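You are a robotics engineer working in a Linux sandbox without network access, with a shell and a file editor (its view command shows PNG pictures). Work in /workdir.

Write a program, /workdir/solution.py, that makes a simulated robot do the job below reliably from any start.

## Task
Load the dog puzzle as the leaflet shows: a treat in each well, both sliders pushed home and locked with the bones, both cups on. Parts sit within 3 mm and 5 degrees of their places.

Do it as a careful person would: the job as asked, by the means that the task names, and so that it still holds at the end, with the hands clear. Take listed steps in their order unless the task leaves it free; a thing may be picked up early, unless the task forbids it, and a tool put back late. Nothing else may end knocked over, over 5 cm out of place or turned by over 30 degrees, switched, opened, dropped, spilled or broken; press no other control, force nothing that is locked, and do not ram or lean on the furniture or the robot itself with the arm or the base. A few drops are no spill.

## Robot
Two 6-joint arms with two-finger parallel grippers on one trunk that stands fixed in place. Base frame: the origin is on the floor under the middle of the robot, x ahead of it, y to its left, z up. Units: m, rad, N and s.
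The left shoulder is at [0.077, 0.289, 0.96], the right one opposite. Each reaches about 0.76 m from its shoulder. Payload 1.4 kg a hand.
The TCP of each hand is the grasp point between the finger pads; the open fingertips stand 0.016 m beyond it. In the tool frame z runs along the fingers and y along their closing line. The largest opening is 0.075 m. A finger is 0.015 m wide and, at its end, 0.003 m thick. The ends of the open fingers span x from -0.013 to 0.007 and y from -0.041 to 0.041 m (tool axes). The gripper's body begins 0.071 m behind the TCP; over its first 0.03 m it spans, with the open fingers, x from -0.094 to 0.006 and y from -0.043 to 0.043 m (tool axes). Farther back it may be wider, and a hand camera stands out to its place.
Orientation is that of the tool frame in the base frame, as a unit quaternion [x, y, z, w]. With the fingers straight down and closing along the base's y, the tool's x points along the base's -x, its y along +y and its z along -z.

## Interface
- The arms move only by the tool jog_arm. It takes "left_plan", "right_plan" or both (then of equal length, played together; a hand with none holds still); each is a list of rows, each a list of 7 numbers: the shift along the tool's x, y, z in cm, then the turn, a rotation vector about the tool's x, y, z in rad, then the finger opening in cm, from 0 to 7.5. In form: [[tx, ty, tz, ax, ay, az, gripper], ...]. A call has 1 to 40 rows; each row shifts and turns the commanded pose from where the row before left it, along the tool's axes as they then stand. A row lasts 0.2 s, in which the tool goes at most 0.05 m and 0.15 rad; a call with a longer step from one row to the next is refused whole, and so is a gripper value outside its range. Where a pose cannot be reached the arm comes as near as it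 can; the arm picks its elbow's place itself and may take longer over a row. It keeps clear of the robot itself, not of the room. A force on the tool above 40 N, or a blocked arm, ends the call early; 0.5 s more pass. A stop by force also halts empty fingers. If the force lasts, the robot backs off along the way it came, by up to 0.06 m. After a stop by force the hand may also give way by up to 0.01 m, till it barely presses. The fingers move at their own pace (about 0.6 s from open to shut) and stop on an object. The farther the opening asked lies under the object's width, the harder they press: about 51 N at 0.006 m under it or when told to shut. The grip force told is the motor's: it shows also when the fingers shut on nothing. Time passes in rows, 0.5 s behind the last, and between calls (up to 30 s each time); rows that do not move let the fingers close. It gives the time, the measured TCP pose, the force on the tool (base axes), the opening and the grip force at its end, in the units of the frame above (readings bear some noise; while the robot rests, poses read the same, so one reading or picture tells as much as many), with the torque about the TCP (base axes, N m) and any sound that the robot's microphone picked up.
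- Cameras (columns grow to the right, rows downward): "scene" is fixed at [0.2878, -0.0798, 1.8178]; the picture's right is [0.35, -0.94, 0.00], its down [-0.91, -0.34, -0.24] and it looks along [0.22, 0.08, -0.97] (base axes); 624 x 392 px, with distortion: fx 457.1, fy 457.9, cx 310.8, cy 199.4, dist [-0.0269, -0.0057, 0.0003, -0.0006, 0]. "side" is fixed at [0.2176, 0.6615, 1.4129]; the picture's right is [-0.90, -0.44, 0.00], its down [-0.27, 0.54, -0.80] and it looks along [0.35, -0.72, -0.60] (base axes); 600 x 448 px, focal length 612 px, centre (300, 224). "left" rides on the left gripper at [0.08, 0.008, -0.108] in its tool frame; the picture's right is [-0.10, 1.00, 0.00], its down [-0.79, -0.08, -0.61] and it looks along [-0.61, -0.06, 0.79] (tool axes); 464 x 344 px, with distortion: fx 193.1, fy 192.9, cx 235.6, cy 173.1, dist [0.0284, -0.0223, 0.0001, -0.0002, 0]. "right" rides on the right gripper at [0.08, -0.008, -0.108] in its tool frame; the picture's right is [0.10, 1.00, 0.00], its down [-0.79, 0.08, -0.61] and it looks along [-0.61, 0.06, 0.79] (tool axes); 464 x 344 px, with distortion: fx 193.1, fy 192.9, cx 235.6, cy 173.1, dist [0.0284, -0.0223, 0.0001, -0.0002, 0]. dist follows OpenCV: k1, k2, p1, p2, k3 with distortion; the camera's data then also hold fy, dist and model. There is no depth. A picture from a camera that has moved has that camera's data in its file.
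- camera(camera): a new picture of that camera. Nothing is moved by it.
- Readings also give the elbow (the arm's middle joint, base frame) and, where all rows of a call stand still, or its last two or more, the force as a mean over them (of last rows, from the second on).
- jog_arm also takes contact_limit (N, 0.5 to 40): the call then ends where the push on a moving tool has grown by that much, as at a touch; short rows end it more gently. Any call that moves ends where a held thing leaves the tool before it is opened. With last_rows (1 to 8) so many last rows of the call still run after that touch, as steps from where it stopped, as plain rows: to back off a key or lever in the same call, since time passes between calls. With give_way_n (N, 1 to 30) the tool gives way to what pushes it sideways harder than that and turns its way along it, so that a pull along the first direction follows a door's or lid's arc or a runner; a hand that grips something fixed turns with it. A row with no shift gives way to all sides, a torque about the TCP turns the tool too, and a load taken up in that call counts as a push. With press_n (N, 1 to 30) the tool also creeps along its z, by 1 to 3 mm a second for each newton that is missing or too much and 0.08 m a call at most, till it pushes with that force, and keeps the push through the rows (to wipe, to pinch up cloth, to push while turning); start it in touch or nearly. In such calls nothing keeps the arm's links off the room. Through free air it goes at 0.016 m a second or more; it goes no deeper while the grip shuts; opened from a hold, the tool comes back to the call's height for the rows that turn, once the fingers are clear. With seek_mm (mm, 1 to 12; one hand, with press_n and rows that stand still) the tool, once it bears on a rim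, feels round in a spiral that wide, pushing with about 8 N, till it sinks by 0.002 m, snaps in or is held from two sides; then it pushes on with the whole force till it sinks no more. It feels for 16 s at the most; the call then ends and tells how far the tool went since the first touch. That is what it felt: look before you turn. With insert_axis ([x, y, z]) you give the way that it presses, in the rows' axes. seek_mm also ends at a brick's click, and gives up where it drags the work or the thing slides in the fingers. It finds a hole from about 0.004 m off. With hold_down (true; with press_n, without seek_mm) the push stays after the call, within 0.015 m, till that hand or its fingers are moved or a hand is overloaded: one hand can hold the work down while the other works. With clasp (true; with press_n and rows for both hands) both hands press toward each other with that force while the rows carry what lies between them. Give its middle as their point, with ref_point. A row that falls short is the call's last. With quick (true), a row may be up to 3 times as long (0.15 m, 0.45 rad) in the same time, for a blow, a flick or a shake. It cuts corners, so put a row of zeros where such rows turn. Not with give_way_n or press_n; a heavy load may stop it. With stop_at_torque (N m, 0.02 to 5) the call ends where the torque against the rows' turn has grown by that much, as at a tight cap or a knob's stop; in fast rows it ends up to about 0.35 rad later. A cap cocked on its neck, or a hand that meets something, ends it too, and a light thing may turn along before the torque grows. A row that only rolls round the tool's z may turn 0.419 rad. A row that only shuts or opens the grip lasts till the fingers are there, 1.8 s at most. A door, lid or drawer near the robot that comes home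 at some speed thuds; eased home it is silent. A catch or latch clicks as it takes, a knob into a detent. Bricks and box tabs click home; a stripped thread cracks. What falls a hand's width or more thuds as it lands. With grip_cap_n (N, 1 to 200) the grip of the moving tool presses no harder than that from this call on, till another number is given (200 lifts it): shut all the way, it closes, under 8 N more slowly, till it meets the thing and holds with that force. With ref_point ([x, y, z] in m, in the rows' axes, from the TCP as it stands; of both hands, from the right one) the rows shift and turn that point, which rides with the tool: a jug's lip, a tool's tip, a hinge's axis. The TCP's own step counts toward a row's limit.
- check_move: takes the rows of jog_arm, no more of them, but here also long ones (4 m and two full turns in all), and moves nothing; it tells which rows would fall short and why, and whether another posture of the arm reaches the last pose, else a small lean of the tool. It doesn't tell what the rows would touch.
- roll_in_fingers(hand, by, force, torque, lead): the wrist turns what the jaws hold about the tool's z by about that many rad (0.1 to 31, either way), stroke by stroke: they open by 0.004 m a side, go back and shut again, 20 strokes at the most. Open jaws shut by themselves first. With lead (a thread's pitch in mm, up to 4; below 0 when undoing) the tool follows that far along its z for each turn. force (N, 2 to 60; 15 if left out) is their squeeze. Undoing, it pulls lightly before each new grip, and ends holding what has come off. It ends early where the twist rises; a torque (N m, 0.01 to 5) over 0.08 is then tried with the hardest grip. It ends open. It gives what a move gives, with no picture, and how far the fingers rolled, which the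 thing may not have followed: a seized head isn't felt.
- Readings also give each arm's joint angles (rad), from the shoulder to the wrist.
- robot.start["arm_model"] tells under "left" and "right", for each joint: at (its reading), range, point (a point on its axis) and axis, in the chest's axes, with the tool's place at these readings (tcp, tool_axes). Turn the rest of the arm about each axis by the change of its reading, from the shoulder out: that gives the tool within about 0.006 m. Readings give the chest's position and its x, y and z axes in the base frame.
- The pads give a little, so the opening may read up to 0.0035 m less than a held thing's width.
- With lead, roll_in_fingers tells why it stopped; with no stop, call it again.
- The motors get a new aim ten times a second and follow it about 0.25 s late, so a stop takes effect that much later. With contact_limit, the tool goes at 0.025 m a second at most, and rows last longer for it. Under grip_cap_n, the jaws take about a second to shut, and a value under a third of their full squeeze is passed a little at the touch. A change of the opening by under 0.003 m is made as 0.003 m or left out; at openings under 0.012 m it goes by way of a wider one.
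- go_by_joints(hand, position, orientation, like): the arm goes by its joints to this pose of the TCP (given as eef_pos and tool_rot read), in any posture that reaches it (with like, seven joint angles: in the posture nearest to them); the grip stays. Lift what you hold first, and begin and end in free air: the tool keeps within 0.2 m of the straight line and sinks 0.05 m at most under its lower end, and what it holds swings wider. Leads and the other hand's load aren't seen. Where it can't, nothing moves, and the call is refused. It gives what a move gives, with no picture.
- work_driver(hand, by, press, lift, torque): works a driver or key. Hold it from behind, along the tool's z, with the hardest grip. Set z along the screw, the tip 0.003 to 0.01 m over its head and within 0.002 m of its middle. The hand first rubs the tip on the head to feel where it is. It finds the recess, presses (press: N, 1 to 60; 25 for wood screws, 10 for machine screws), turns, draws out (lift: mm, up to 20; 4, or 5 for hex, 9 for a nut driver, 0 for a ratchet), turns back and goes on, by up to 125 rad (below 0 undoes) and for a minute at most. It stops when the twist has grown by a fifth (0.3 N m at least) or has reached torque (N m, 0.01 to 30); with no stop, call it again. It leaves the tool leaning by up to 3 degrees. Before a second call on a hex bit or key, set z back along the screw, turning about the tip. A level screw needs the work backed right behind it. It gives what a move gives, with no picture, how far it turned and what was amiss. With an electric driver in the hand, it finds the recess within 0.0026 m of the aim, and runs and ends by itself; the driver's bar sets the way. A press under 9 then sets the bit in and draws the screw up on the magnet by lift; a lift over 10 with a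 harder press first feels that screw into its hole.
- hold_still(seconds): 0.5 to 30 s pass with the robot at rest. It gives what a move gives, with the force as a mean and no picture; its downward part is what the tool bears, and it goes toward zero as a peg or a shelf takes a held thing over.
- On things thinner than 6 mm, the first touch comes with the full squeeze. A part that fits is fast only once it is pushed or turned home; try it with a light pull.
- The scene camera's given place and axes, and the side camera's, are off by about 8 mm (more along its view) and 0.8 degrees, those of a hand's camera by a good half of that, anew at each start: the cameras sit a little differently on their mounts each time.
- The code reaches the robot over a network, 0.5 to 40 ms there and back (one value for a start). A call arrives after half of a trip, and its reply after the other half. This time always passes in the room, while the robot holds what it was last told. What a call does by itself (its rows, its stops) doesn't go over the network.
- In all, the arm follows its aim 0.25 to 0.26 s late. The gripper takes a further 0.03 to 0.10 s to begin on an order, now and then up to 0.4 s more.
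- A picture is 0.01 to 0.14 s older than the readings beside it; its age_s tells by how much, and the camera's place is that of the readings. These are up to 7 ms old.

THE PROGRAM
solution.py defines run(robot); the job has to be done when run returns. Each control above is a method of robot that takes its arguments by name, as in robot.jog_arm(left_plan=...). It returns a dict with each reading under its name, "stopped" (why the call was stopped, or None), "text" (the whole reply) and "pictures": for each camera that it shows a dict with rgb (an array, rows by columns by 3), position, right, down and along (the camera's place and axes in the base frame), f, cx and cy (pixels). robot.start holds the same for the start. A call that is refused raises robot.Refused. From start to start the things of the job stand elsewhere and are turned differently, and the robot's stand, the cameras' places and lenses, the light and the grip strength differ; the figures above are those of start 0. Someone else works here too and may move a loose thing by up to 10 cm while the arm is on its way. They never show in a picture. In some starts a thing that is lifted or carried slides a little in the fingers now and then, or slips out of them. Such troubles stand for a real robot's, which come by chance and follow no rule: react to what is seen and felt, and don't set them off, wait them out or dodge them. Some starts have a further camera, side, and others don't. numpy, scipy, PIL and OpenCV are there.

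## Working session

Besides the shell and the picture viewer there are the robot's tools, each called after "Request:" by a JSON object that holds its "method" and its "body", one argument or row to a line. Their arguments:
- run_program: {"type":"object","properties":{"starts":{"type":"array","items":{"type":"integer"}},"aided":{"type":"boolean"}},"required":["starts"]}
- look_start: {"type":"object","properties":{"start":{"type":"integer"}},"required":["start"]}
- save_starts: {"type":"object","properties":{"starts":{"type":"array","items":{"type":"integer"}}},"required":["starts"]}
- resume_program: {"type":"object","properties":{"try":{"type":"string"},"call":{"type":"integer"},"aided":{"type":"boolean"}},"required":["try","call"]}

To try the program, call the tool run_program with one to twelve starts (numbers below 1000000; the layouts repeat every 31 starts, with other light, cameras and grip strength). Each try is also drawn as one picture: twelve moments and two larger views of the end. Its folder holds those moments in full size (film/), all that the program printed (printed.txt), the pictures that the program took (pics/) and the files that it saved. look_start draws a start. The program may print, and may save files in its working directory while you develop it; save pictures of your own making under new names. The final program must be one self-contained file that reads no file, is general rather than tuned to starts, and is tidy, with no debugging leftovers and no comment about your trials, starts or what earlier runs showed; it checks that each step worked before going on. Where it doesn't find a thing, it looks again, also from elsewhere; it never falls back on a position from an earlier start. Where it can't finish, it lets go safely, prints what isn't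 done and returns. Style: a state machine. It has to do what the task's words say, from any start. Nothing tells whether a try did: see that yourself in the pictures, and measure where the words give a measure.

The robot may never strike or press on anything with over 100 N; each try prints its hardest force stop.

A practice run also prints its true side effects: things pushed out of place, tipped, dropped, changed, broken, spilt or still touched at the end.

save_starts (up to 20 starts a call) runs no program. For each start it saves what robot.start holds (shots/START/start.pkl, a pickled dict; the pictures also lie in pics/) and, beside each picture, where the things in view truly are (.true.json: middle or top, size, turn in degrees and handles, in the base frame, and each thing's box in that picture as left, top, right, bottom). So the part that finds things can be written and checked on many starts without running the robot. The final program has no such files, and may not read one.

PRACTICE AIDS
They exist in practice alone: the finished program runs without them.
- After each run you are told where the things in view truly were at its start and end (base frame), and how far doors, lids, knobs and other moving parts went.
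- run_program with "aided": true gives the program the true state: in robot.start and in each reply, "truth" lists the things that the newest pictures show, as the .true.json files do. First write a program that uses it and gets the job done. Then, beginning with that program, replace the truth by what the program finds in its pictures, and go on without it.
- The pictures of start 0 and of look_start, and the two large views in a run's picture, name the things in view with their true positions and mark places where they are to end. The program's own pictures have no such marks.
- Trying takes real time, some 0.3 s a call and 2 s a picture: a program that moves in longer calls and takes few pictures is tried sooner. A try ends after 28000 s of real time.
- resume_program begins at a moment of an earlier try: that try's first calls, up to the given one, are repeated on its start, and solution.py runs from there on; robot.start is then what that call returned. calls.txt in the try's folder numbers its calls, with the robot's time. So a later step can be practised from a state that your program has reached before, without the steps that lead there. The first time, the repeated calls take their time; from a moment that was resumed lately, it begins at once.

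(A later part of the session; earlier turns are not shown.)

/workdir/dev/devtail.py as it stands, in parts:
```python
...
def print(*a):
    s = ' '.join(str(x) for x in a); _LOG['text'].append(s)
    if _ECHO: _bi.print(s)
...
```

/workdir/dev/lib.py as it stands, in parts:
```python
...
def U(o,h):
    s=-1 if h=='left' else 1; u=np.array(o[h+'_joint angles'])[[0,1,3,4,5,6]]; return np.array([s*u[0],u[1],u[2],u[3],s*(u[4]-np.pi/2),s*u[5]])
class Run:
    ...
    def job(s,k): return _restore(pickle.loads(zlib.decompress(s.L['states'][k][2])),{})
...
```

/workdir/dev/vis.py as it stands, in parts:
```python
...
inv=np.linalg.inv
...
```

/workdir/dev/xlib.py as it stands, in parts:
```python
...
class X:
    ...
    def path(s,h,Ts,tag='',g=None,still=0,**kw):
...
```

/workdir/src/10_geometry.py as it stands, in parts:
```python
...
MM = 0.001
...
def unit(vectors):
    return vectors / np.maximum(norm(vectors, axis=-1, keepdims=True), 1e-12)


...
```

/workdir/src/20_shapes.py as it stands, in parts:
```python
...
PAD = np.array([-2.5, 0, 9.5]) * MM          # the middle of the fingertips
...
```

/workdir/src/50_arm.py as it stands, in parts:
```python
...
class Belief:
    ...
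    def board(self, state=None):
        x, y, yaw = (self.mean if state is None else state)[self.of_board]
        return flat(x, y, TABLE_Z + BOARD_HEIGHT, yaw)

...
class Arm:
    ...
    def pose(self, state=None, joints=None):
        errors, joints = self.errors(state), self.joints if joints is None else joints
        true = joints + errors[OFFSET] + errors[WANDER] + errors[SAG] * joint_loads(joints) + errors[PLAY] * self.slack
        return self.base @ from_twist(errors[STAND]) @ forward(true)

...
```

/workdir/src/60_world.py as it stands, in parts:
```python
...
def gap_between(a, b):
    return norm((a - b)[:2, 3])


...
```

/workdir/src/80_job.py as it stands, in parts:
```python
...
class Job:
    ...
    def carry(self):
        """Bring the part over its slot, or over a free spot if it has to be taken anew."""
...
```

```bash
cd /workdir/dev; cat > h2.py <<'E'
from lib import *
np.set_printoptions(precision=1)
for d in sorted(glob.glob('/workdir/runs/01[4-9]_*')+glob.glob('/workdir/runs/02*')):
    if not os.path.exists(d+'/log.pkl'): continue
    R=Run(os.path.basename(d)); S=R.L['states']; N=[s[1] for s in S]; out=[]
    for k in range(len(S)-2):
        if N[k]!='centre': continue
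        j=R.job(k); j1=R.job(k+1); j2=R.job(k+2); sl=j.slot; s2=next(s for s in j2.world.slots if s.name==sl.name)
        if s2.part is None: continue
        w=unit((sl.home-sl.part)[:3,3]*(1,1,0)); h=j1.arm.side; B=j1.belief.board()
        I=[i for i in range(S[k][0],S[k+1][0]) if R.calls[i][0]=='jog_arm'][-3:]
        P=[carry(inv(B)@j1.arm.pose(joints=U(R.calls[i][2],h)),PAD) for i in I]
        out.append(f"{sl.name.split()[3][:2]} need {gap_between(sl.home,sl.part)/MM:.1f} hand {(P[1]-P[0])@w/MM:.1f} z{(P[0][2]-sl.home[2,3])/MM:.0f} got {(s2.part-sl.part)[:3,3]@w/MM:.1f} rad {abs((B[:3,:3]@w)@unit((j1.arm.pose()-j1.arm.base)[:3,3]*(1,1,0))):.1f}")
    if out: print(os.path.basename(d),' | '.join(out))
E
python3 h2.py
```

```text
014_start11 cu need 5.7 hand 3.2 z19 got 2.0 rad 1.0 | cu need 3.7 hand 2.7 z18 got 1.7 rad 1.0 | cu need 2.0 hand 0.5 z18 got 0.9 rad 1.0
014_start12 ch need 2.1 hand 0.5 z20 got -0.8 rad 1.0 | ch need 3.0 hand 1.8 z19 got 0.1 rad 1.0 | ch need 2.8 hand 0.4 z20 got -0.4 rad 1.0 | ch need 3.2 hand 1.9 z20 got 0.8 rad 1.0 | ch need 2.4 hand 0.2 z19 got -0.8 rad 1.0 | ch need 3.7 hand 2.0 z20 got 1.0 rad 1.0 | ch need 2.7 hand 1.7 z19 got 0.6 rad 1.0 | ch need 2.1 hand 0.4 z19 got 0.0 rad 1.0 | ch need 2.1 hand 0.2 z20 got -0.2 rad 1.0 | ch need 2.3 hand -0.2 z19 got -0.1 rad 1.0
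014_start13 cu need 2.0 hand 0.9 z18 got 0.8 rad 0.5
014_start16 ch need 2.8 hand 2.5 z19 got 1.0 rad 1.0
014_start17 cu need 2.0 hand 2.5 z17 got 0.3 rad 0.1
014_start20 ch need 2.1 hand 2.2 z20 got 0.3 rad 0.6
014_start21 cu need 3.8 hand 2.8 z18 got 2.9 rad 1.0Traceback (most recent call last):
  File "/workdir/dev/h2.py", line 13, in <module>
    out.append(f"{sl.name.split()[3][:2]} need {gap_between(sl.home,sl.part)/MM:.1f} hand {(P[1]-P[0])@w/MM:.1f} z{(P[0][2]-sl.home[2,3])/MM:.0f} got {(s2.part-sl.part)[:3,3]@w/MM:.1f} rad {abs((B[:3,:3]@w)@unit((j1.arm.pose()-j1.arm.base)[:3,3]*(1,1,0))):.1f}")
                                                                                            ~^^^
IndexError: list index out of range
```

```bash
cd /workdir/dev; sed -i 's/        P=\[carry/        if len(I)<3: continue\n        P=[carry/' h2.py; python3 h2.py | tail -n +8
```

```text
014_start22 cu need 3.7 hand 2.0 z16 got 0.9 rad 1.0 | cu need 2.8 hand 0.5 z15 got 1.3 rad 1.0
019_start26 cu need 2.1 hand 5.0 z17 got 1.5 rad 0.8 | cu need 2.0 hand 5.5 z17 got 1.4 rad 0.9 | ch need 3.5 hand 3.5 z18 got 0.8 rad 1.0 | ch need 2.8 hand 0.3 z19 got -0.1 rad 1.0 | ch need 2.9 hand 1.9 z18 got 0.4 rad 1.0 | ch need 2.4 hand 0.8 z19 got 0.0 rad 1.0 | ch need 2.4 hand 2.8 z18 got 0.1 rad 1.0
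020_start0 cu need 2.1 hand 1.8 z18 got 0.4 rad 0.8 | ch need 3.2 hand 0.6 z19 got -0.4 rad 1.0 | ch need 3.6 hand 1.4 z20 got 0.5 rad 1.0 | ch need 3.1 hand 0.4 z19 got 0.1 rad 1.0 | ch need 3.0 hand 0.1 z20 got 0.3 rad 1.0 | ch need 2.8 hand 0.8 z20 got 0.0 rad 1.0 | ch need 2.2 hand 0.9 z20 got -0.1 rad 1.0 | ch need 2.3 hand -0.3 z20 got 0.2 rad 1.0 | ch need 2.1 hand 0.4 z21 got -0.6 rad 1.0 | ch need 2.8 hand 0.1 z21 got -0.9 rad 1.0 | ch need 3.8 hand 0.4 z20 got 0.0 rad 1.0
020_start26 ch need 2.0 hand 0.6 z19 got -0.3 rad 0.8 | ch need 2.4 hand 2.3 z18 got 0.1 rad 0.9 | ch need 2.3 hand 0.2 z18 got 0.2 rad 1.0 | ch need 2.2 hand 1.4 z20 got 0.5 rad 1.0 | ch need 4.9 hand 5.5 z19 got 3.4 rad 0.9
020_start50 cu need 3.0 hand 1.7 z20 got 0.2 rad 1.0 | cu need 2.8 hand 3.0 z16 got 0.3 rad 0.3 | cu need 2.5 hand 1.8 z17 got 0.5 rad 0.3 | cu need 2.0 hand 2.7 z16 got 0.3 rad 0.5
020_start53 ch need 4.2 hand 2.1 z19 got 0.2 rad 0.6 | ch need 4.1 hand 1.7 z19 got 1.1 rad 0.7 | ch need 3.0 hand 0.8 z19 got -0.3 rad 0.6 | ch need 3.5 hand 1.1 z19 got 0.9 rad 0.8 | ch need 2.6 hand 0.2 z19 got 0.3 rad 0.8
020_start57 ch need 2.6 hand 1.0 z20 got 0.1 rad 1.0 | ch need 2.5 hand -0.6 z19 got 0.2 rad 1.0 | ch need 2.4 hand -0.9 z19 got -0.1 rad 1.0 | ch need 2.5 hand 1.5 z19 got 0.8 rad 1.0
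```

```bash
cd /workdir && wc -l src/*.py && cat build.sh
```

```text
   153 src/10_geometry.py
   270 src/20_shapes.py
   156 src/30_picture.py
   139 src/40_finders.py
   292 src/50_arm.py
   245 src/60_world.py
   266 src/70_plan.py
   541 src/80_job.py
  2062 total
#!/bin/sh
# build.sh [dev]
cd /workdir
cat src/*.py > solution.py
[ "$1" = dev ] && cat dev/devtail.py >> solution.py
python3 -m py_compile solution.py; rm -rf __pycache__; wc -l solution.py
```

```bash
cd /workdir && cat src/80_job.py
```

```text
# ---------------------------------------------------------------- the job

LOOSE_FIT = [5 * DEG] * 3 + [20 * MM] * 3
SCENE_ERROR = [0.9 * DEG] * 3 + [9 * MM, 9 * MM, 14 * MM]
PARKED = np.array([0.55, 0.0, 1.9, 1.1, 0.0, 0.0])
EMPTY = 8 * MM                  # fingers nearer than this hold nothing
MOST_VISITS = 16                # of one state, with no slot done in between


class State(Enum):
    SURVEY = auto()
    CALIBRATE = auto()
    CHOOSE = auto()
    SEARCH = auto()
    APPROACH = auto()
    GRASP = auto()
    LIFT = auto()
    CARRY = auto()
    SET_DOWN = auto()
    INSERT = auto()
    RELEASE = auto()
    INSPECT = auto()
    PUSH = auto()
    CENTRE = auto()
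    REVIEW = auto()
    RECOVER = auto()
    FINISH = auto()
    DONE = auto()


class Job:
    """The state machine. Each state has a method of its name, which gives the next state."""

    def __init__(self, robot):
        self.robot = robot
        self.belief = Belief()
        self.world = World(self.belief)
        self.arms = [Arm(robot, side, self.belief) for side in ("left", "right")]
        self.arm = None             # the arm that is out over the table
        self.scene_camera = None
        self.calibrated = self.reviewed = self.giving_up = False
        self.board_seen = False     # in the last picture by a hand
        self.plan = None
        self.held = None            # the pose of the held part in the tool's frame
        self.taken = None           # the same, as it was when the part was taken or had last slid
        self.slot = None            # the slot that is being worked on
        self.target = None          # where the held part goes: on the board if to a slot, else in the base frame
        self.clues = []             # parts that went missing, where they were last
        self.visits = Counter()

    def run(self, state=State.SURVEY):
        while state is not State.DONE:
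            self.visits[state] += 1
            if self.visits[state] > MOST_VISITS:
                state = State.FINISH
            try:
                state = getattr(self, state.name.lower())()
            except (Trouble, self.robot.Refused) as trouble:
                print(f"{state.name.lower()} ended early: {trouble}")
                state = State.RECOVER

    # ------------------------------------------------------------ moving

    def hanging(self):
        """Points of the hand and of what it holds, in the tool's frame."""
        return OPEN_HAND if self.held is None else np.vstack([OPEN_HAND, carry(self.held, self.plan.thing.kind.corners)])

    def over(self, goal, extra=0.0):
        """The pose above a goal at which the hand and its load clear everything."""
        return hoisted(self.arm, goal, self.hanging(), self.world.ceiling() + extra)

    def rise(self):
        arm = self.arm
        if carry(arm.pose(), self.hanging())[:, 2].min() < self.world.ceiling():
            arm.move(self.over(arm.pose(), 3 * MM))
        if not arm.aim_known:
            arm.go_by_joints(arm.joints)

    def travel(self, goal, opening=None):
        self.rise()
        if opening is not None:
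            self.arm.opening = opening
        self.arm.follow(high_road(self.arm, goal, self.hanging(), self.world.ceiling()))
        if self.arm.joints[2] < STRETCHED:
            self.arm.rest()

    def park(self):
        if self.arm is not None:
            self.travel(self.arm.pose(joints=PARKED * (-self.arm.mirror, 1, 1, 1, 1, 1)))
        self.arm = None

    def use(self, arm):
        if arm is not self.arm:
            self.park()
        self.arm = arm

    def steer(self, aim, tolerance):
        """Bring the tool to the pose that aim(picture) gives, with a new picture after each move."""
        for _ in range(3):
            goal = aim(self.look())
            if self.arm.is_at(goal, 1.2 * tolerance):
                return
            self.arm.settle(goal, tolerance)

    def stroke(self, starts, ends, costs):
        """Draw the shut fingertips over the board, along the handiest of some strokes."""
        board = self.belief.board()
        costs = [costs + 2 * (arm is not self.arm)
                 + sum(stance_costs(self.world, arm, board @ tools, SHUT_HAND, self.slot) for tools in (starts, ends))
                 for arm in self.arms]
        if np.min(costs) > 3 * BLOCKED_COST:
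            raise Trouble(f"no room for the fingers at the {self.slot.name}")
        index, *which = np.unravel_index(np.argmin(costs), np.shape(costs))
        start, end = starts[tuple(which)], ends[tuple(which)]
        self.use(self.arms[index])
        self.travel(self.over(board @ start), WIDE_OPEN)
        self.look()
        if not self.board_seen or apart(board, self.belief.board())[0] > 4 * MM:
            return
        board = self.belief.board()
        self.arm.grip(0, 10)
        self.arm.move(board @ raised(start, 8 * MM))
        self.arm.move(board @ start, pace=0.004, free=False)
        self.arm.move(board @ end, pace=0.006, free=False)
        if self.slot.kind is SLIDER:
            self.arm.move(board @ between(end, start, 12 * MM / gap_between(start, end)), free=False)
        self.rise()

    # ------------------------------------------------------------ looking

    def look(self):
        """A picture by the working hand. Where it shows the board, it puts the belief right."""
        arm, belief = self.arm, self.belief
        picture = arm.look()
        others = self.world.blockers(picture)
        if self.held is not None:
            others += bodies(self.plan.thing.kind, inv(arm.lens()) @ self.held)

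        def predict(state):
            return inv(arm.pose(state) @ arm.lens(state)) @ belief.board(state)

        seen = predict(belief.mean)
        fit = Fit(seen)
        if picture.shows(carry(seen, BOARD_EDGES[:, :3]), others).sum() > 150:
            fit = fit_board(picture, seen, (6, 4, 3, 2, 2), LOOSE_FIT, others)
            if fit.share < 0.7:
                wide = (18, 14, 10, 7, 5, 3, 2, 2)
                fit = max(fit, fit_board(picture, seen, wide, LOOSE_FIT, others),
                          search_board(picture, belief.board()[:2, 3], (0.3, 0.3), wide, LOOSE_FIT, others),
                          key=lambda fit: fit.agree)
        self.board_seen = fit.agree > 90 and fit.share > 0.55
        if self.board_seen:
            noise = inv(fit.information + np.eye(6)) + np.diag(np.square([0.04 * DEG] * 3 + [0.1 * MM] * 3))
            if not belief.update(predict, fit, noise, 40):
                belief.put_board(picture.camera @ fit.seen)
                belief.loosen(arm.index[WANDER], 0.004)
                belief.update(predict, fit, noise)
        picture.camera, picture.board = arm.pose() @ arm.lens(), belief.board()
        return picture

    def look_at(self, place, distance, slant, earlier=()):
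        """A picture of a place from above, or None where no hand gets there."""
        holding = self.held is not None
        found = viewpoint(self.world, [self.arm] if holding else self.arms, self.arm, place, distance, slant, earlier)
        if found is None:
            return None
        self.use(found[0])
        self.travel(found[1], None if holding else WIDE_OPEN)
        return self.look()

    def check_hold(self, picture):
        """See that the part is still in the fingers, and fit it anew, for it may have slid."""
        if self.arm.read("opening") < EMPTY:
            raise Trouble("the fingers are empty")
        lens, kind = self.arm.lens(), self.plan.thing.kind
        anchor, spins = inv(lens) @ shift(PAD), bool(kind.period)

        def fit_from(slip, *sigma):
            guess = anchor @ from_twist(slip) @ shift(-PAD) @ self.taken
            return fit_part(picture, kind, guess, (5, 3, 2, 2), np.repeat([DEG, MM], 3) * sigma, anchor)

        fit = fit_from(np.zeros(6), 0.3, 0.7, 0.3 + 3 * spins, 0.7, 0.5, 0.5)
        if fit.merit < SURE:
            steps = [step for step in np.diag([0, 0.2, 0.2 * spins, 4 * MM, 0, 4 * MM]) if step.any()]
            slid = best_fit(fit_from(slip, 1, 4, 0.5 + 6 * spins, 2, 0.7, 1.5)
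                            for slip in [np.zeros(6)] + [sign * step for sign in (1, -1, 2, -2) for step in steps])
            if slid.merit > fit.merit + 0.15 + 0.5 * apart(fit.seen, slid.seen)[1]:
                fit, self.taken = slid, lens @ slid.seen
        if fit.merit > LIKELY:
            self.held = lens @ fit.seen

    # ------------------------------------------------------------ what is next

    def open_slots(self):
        """The slots that the leaflet's present step still lacks."""
        todo = [slot for slot in self.world.slots if not slot.done]
        return [slot for slot in todo if slot.kind is todo[0].kind]

    def berths(self, kind, aside=False):
        """Where a part may go next. Going by way of the table costs more each time."""
        world = self.world
        goals = [] if aside else righting_berths(world, kind) if kind in FALLEN else slot_berths(world, self.open_slots())
        return goals + spot_berths(world, self.arms, kind, goals, RELAY_COST * (1 + self.visits[State.SET_DOWN]))

    # ------------------------------------------------------------ the states

    def survey(self):
        """With the hands out of the way, find the board, the tray and the parts in the scene camera's picture."""
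        for arm in self.arms:
            if not self.calibrated or arm is self.arm:
                self.arm = arm
                self.park()
        world, picture = self.world, Picture(self.robot.camera(camera="scene")["pictures"]["scene"])
        if self.scene_camera is not None:
            picture.camera = self.scene_camera
        level = [0.2 * DEG, 0.2 * DEG, 5 * DEG, 20 * MM, 20 * MM, 0.2 * MM if self.scene_camera is not None else 10 * MM]
        fit = search_board(picture, REGION_MIDDLE, REGION_HALF, (6, 4, 3, 2), level)
        if fit.agree < 150:
            return State.SURVEY
        board = picture.camera @ fit.seen
        distance, angle = apart(board, self.belief.board())
        if not self.calibrated:
            self.belief.put_board(board)
            return State.CALIBRATE
        if self.scene_camera is None:
            board = self.belief.board()
            fit = fit_board(picture, fit.seen, (3, 2, 2), SCENE_ERROR, anchor=np.eye(4), prior=inv(picture.told) @ board)
            picture.camera = self.scene_camera = board @ inv(fit.seen)
        elif distance > 4 * MM or angle > 2 * DEG:
            self.belief.put_board(board)
        world.map_table(picture)
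        world.take_stock(picture)
        return State.CHOOSE

    def calibrate(self):
        """Each hand looks at the board from several sides, which shows how its readings are off."""
        stances = [(0, 15, 0, 0.15), (70, 5, 8, 0.11), (0, 30, -10, 0.10), (-70, 5, -8, 0.11), (0, 0, 10, 0.09)]
        for arm in reversed(self.arms):
            self.use(arm)
            for roll, tilt, sway, height in stances:
                middle = self.belief.board()[:3, 3]
                facing = about(2, arm.bearing(middle))
                matrix = facing @ about(1, -tilt * DEG) @ about(0, sway * DEG) @ about(2, roll * DEG) @ DOWNWARD
                views = [pose(matrix, middle + height * UP - 0.03 * matrix[:, 0] - back * facing[:, 0])
                         for back in np.arange(0, 0.5, 0.02)]
                view = next((view for view in views if arm.reaches(view, 0.2) and view[0, 3] < 0.55), None)
                if view is None:
                    continue
                self.travel(view, WIDE_OPEN)
                fingers = fit_fingers(self.look(), inv(arm.lens()), arm.read("opening"))
                if fingers.share > 0.6:
                    self.belief.update(lambda state: inv(arm.lens(state)), fingers,
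                                       np.diag(np.square([1, 1, 1, 1.5 * MM, 0.5 * MM, 1.5 * MM])), 40)
        self.calibrated = True
        return State.SURVEY

    def choose(self):
        """Take the next step of the leaflet, with the handiest part, arm and grasp."""
        world, slots = self.world, self.open_slots()
        if not slots:
            return State.FINISH if self.reviewed else State.REVIEW
        if self.giving_up:
            return State.FINISH
        things = [thing for thing in world.loose if thing.kind.part is slots[0].kind
                  and (thing.score >= CONFIRMED or all(gap_between(snag, thing.pose) > 0.025 for snag in world.snags))]
        for slot, thing in product(slots, things):
            part = inv(self.belief.board()) @ thing.pose
            if slot.part is None and thing.kind is slot.kind and gap_between(part, slot.entry) < 0.01 and slot.seats(part):
                slot.part = part
                world.loose.remove(thing)
        self.slot = next((slot for slot in slots if slot.part is not None), None)
        if self.slot is not None:
            return State.INSPECT
        if not things:
            return State.SEARCH if self.arm is None else State.SURVEY
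        things = [thing for thing in things if thing.kind in FALLEN][:1] or things
        berths = self.berths(things[0].kind)
        self.plan = best_plan(world, self.arms, things, berths)
        if self.plan.cost > BLOCKED_COST:
            self.plan = make_way(world, self.arms, self.plan, berths)
        return State.APPROACH if self.plan.cost < 4 * BLOCKED_COST else State.SEARCH

    def search(self):
        """Look for a missing part with the hands' cameras, from where it was last outwards."""
        world, part = self.world, self.open_slots()[0].kind
        clues = [thing.pose[:2, 3] for thing in self.clues[::-1] if thing.kind.part is part]
        clues += [REGION_MIDDLE if world.tray is None else world.tray[:2, 3]]
        grid = list(product(np.arange(0.28, 0.75, 0.13), np.arange(-0.39, 0.45, 0.13)))

        def seen():
            return sum(thing.kind.part is part and thing.merit > 0 for thing in world.loose)

        known = seen()
        for place in sorted(clues + grid, key=lambda place: norm(np.subtract(clues, place), axis=1).min()):
            place = np.r_[place, TABLE_Z]
            picture = None if map_value(world.clutter, place) > 0.06 else self.look_at(place, 0.14, 0)
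            if picture is None:
                continue
            for on_board in (False, True):
                world.scan(picture, place[:2], 0.09, on_board)
            for patch in sorted(product((-0.06, 0, 0.06), repeat=2), key=norm):
                if seen() <= known:
                    world.scan_fallen(picture, part, place[:2] + patch)
            if seen() > known:
                self.clues.clear()
                return State.CHOOSE
        return State.SURVEY if self.visits[State.SEARCH] < 2 else State.FINISH

    def approach(self):
        """Go over the part and see that it is where and how it was, and what stands round it."""
        world, plan = self.world, self.plan
        self.use(plan.arm)
        expected = Thing(plan.thing.kind, plan.thing.pose)
        hover = self.over(expected.pose @ plan.grasp, 10 * MM)
        world.snags.append(hover)
        self.travel(hover, WIDE_OPEN)
        picture = self.look()
        same = [thing for thing in world.scan(picture, expected.pose[:2, 3], 0.08)
                if thing.kind is expected.kind and gap_between(thing.pose, expected.pose) < 0.03]
        if same:
            world.snags.pop()
        else:
            self.clues.append(expected)
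            world.loose = [thing for thing in world.loose if thing is not plan.thing]
        if expected.kind in FALLEN or all(thing.merit < 0.4 for thing in same):
            world.scan_fallen(picture, expected.kind.part, expected.pose[:2, 3])
        if not same or any(thing not in world.loose for thing in same):
            return State.SURVEY
        self.plan = best_plan(world, self.arms, same, self.berths(expected.kind, plan.aside), 5)
        self.plan.aside = plan.aside
        distance, angle = apart(hover, self.over(self.plan.thing.pose @ self.plan.grasp, 10 * MM))
        if self.plan.cost > 4 * BLOCKED_COST:
            return State.CHOOSE
        return State.GRASP if self.plan.arm is self.arm and distance < 0.025 and angle < 25 * DEG else State.APPROACH

    def grasp(self):
        arm, plan, thing = self.arm, self.plan, self.plan.thing
        goal = thing.pose @ plan.grasp

        def aim(picture):
            there = self.world.track(picture, thing, freedom=JUST_SEEN)
            if not there or gap_between(goal, thing.pose @ plan.grasp) > 12 * MM:
                raise Trouble(f"the {thing.kind.name} is not between the fingers")
            return thing.pose @ plan.grasp

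        self.world.snags.append(goal)
        arm.grip(plan.width + LOOSE_GRIP)
        arm.lower(self.over(goal), goal)
        self.steer(aim, 1.5 * MM)
        arm.grip(0, HOLDS[thing.kind].force)
        if not EMPTY < arm.read("opening") < plan.width + 4 * MM:
            arm.grip(plan.width + LOOSE_GRIP)
            raise Trouble(f"the fingers did not close on the {thing.kind.name}")
        self.world.snags.pop()
        self.world.loose.remove(thing)
        self.held = inv(arm.pose()) @ thing.pose
        self.held = self.taken = shift(0, -carry(self.held, carry(plan.grasp, PAD))[1], 0) @ self.held
        return State.LIFT

    def lift(self):
        self.rise()
        self.check_hold(self.look())
        return State.CARRY

    def carry(self):
        """Bring the part over its slot, or over a free spot if it has to be taken anew."""
        world, arm, kind = self.world, self.arm, self.plan.thing.kind
        points, options = hand_points(self.plan.width + HOLDS[kind].release), []
        for berth in self.berths(kind, self.plan.aside):
            frames = berth.frames()
            costs = berth.costs + berth_costs(world, arm, berth, frames @ inv(self.held), points)
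            options.append((costs.min(), berth.slot, frames[costs.argmin()]))
        cost, self.slot, frame = min(options, key=lambda option: option[0])
        if not np.isfinite(cost):
            self.slot, frame = None, world.standing(kind, self.plan.thing.pose)
        board, held = self.belief.board(), self.held
        self.travel(self.over(frame @ inv(held)))
        picture = self.look()
        self.check_hold(picture)
        if apart(held, self.held)[1] > 6 * DEG:
            return State.CARRY
        if self.slot is None:
            self.target = frame
            picture.blockers += bodies(kind, inv(arm.lens()) @ self.held)
            crowded = any(gap_between(frame, thing.pose) < kind.radius + thing.kind.radius
                          for thing in world.scan(picture, frame[:2, 3], 0.06))
            return State.CARRY if crowded or apart(board, self.belief.board())[0] > 10 * MM else State.SET_DOWN
        self.target = inv(board) @ frame
        if not self.board_seen:
            self.look_at(board[:3, 3], 0.14, 0)
            return State.CARRY
        return State.CARRY if apart(frame, self.belief.board() @ self.target)[0] > 6 * MM else State.INSERT

    def set_down(self):
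        goal = self.target @ inv(self.held)
        self.arm.lower(raised(goal, 8 * MM))
        self.arm.move(raised(goal, -3 * MM), pace=0.004, free=False)
        return State.RELEASE

    def insert(self):
        """Lower the part into its slot, and see that it went in."""
        arm, slot, tries = self.arm, self.slot, self.visits[State.INSERT] - 1

        def tool(part):
            return self.belief.board() @ part @ inv(self.held)

        def aim(picture):
            self.check_hold(picture)
            if not self.board_seen or norm(arm.miss(tool(steps[0]))) > 15 * MM:
                raise Trouble(f"the slot is not under the {slot.kind.name}")
            return tool(steps[0])

        steps = [self.target]
        if slot.kind is not TREAT:
            closing = unit((self.target @ inv(self.held))[:3, 1] * (1, 1, 0))
            directions = [closing, -closing, np.cross(UP, closing), np.cross(closing, UP)]
            if slot.kind is SLIDER:
                directions = [unit(np.array([-0.45 * np.sign(slot.home[0, 3]), side, 0])) for side in (1, -1)]
            lean = 0 if slot.kind is BONE and not tries else LEAN
            ways = [way_in(slot, self.target, direction, lean) for direction in directions]
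            costs = stance_costs(self.world, arm, tool(np.array(ways)[:, 2]), hand_points(arm.read("opening")))
            order = np.argsort(costs + 3 * (np.arange(len(ways)) > 1))
            steps = ways[order[tries % max(1, (costs < costs.min() + 10).sum())]]
        arm.lower(tool(steps[0]))
        self.steer(aim, (1.0 if slot.kind is TREAT else 1.3) * MM)
        if slot.kind is TREAT:
            return State.RELEASE
        for step in steps[1:]:
            arm.move(tool(step), pace=0.003, free=False)
        self.check_hold(self.look())
        if slot.misfit(inv(self.belief.board()) @ arm.pose() @ self.held, self.target[2, 3]) < 1.5:
            return State.RELEASE
        self.plan.aside = tries % 3 == 2
        return State.LIFT

    def release(self):
        arm, thing = self.arm, self.plan.thing
        arm.grip(max(arm.read("opening"), self.plan.width) + HOLDS[thing.kind].release)
        thing.pose, self.held = arm.pose() @ self.held, None
        if self.slot is None:
            if thing.kind in FALLEN and tilt_of(thing.pose) > 30 * DEG:
                thing.kind, thing.pose = thing.kind.becomes, thing.pose @ thing.kind.own @ inv(thing.kind.becomes.own)
            thing.pose = self.world.standing(thing.kind, thing.pose)
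            self.world.loose.append(thing)
        else:
            self.slot.part = self.slot.entry
        self.rise()
        return State.CHOOSE

    def inspect(self):
        """See how the part lies in its slot; where in doubt, from other sides too."""
        slot, sightings, eyes = self.slot, [], []
        while len(eyes) < 3:
            place = carry(self.belief.board() @ slot.part, 0.6 * slot.kind.height * UP)
            picture = self.look_at(place, 0.07, 0 if slot.kind is TREAT else 30 * DEG, eyes)
            if picture is None:
                break
            eyes.append(picture.camera[:3, 3])
            merit, part = self.world.find_in_slot(picture, slot)
            if self.board_seen and merit > LIKELY:
                sightings.append((merit + 0.3 * slot.seats(part), part))
                if slot.seats(part) or len(sightings) > 1:
                    break
        if not sightings:
            self.clues.append(Thing(slot.kind, self.belief.board() @ slot.part))
            slot.part = None
            return State.SEARCH
        slot.part = max(sightings, key=lambda sighting: sighting[0])[1]
        if not slot.seats(slot.part):
            self.world.loose.append(Thing(slot.kind, self.belief.board() @ slot.part))
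            slot.part = None
        elif slot.at_home(slot.part) or self.visits[State.CENTRE] > 4:
            slot.done = True
            self.visits.clear()
        else:
            return State.PUSH if slot.kind is SLIDER else State.CENTRE
        return State.CHOOSE

    def push(self):
        """Slide the slider home with the fingertips behind its knob, a little harder at each try."""
        slot, tools = self.slot, HOLDS[SLIDER].grasps
        way = unit((slot.home - slot.entry)[:3, 3])
        points = SHUT_HAND @ np.swapaxes(tools[..., :3, :3], -1, -2) + tools[..., None, :3, 3]
        ahead = np.where(points[..., 2] < SLIDER.height + 2 * MM, points @ way, 0).max(-1)
        touching = pose(about(2, 0 * ahead), -(ahead[..., None] + KNOB_RADIUS) * way) @ tools
        start = flat(slot.part[0, 3], *slot.home[1:3, 3]) @ shift(-8 * MM * way)
        end = slot.home @ shift(min(1 + 4 * self.visits[State.PUSH], 16) * MM * way)
        self.stroke(start @ touching, end @ touching, (ahead / (8 * MM)) ** 2)
        slot.part = slot.home
        return State.INSPECT

    def centre(self):
        """Draw a treat to the middle of its well with the fingertips on its top."""
        slot = self.slot
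        tools = raised(HOLDS[TREAT].grasps, TREAT.height - 6 * MM)
        start, end = shift(slot.part[:3, 3]), slot.home @ shift(1.2 * MM * unit((slot.home - slot.part)[:3, 3]))
        self.stroke(start @ tools, end @ tools, 0)
        return State.INSPECT

    def review(self):
        """Have the parts that a passing hand could have moved inspected once more."""
        self.reviewed = True
        for slot in self.world.slots:
            slot.done = slot.kind in (TREAT, SLIDER)
        return State.CHOOSE

    def recover(self):
        if self.arm is None:
            return State.SURVEY
        if self.held is not None and self.arm.read("opening") > EMPTY:
            return State.LIFT
        if self.held is None:
            self.rise()
            return State.SURVEY
        self.clues.append(Thing(self.plan.thing.kind, self.arm.pose() @ self.held))
        self.held = None
        return State.SEARCH if self.plan.thing.kind.part is self.open_slots()[0].kind else State.RECOVER

    def finish(self):
        """Put down what is still held, take the hand away and tell how things stand."""
        first, self.giving_up = not self.giving_up, True
        if self.held is not None and first:
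            self.plan.aside = True
            self.visits.clear()
            return State.LIFT
        with suppress(Trouble, self.robot.Refused):
            if self.held is not None:
                self.target = self.world.standing(self.plan.thing.kind, self.arm.pose() @ self.held)
                self.slot = None
                self.set_down()
                self.release()
            self.park()
        missing = [slot.name for slot in self.world.slots if not slot.done]
        print("Not done: " + ", ".join(missing) if missing else "The puzzle is loaded.")
        return State.DONE


def run(robot):
    Job(robot).run()
```

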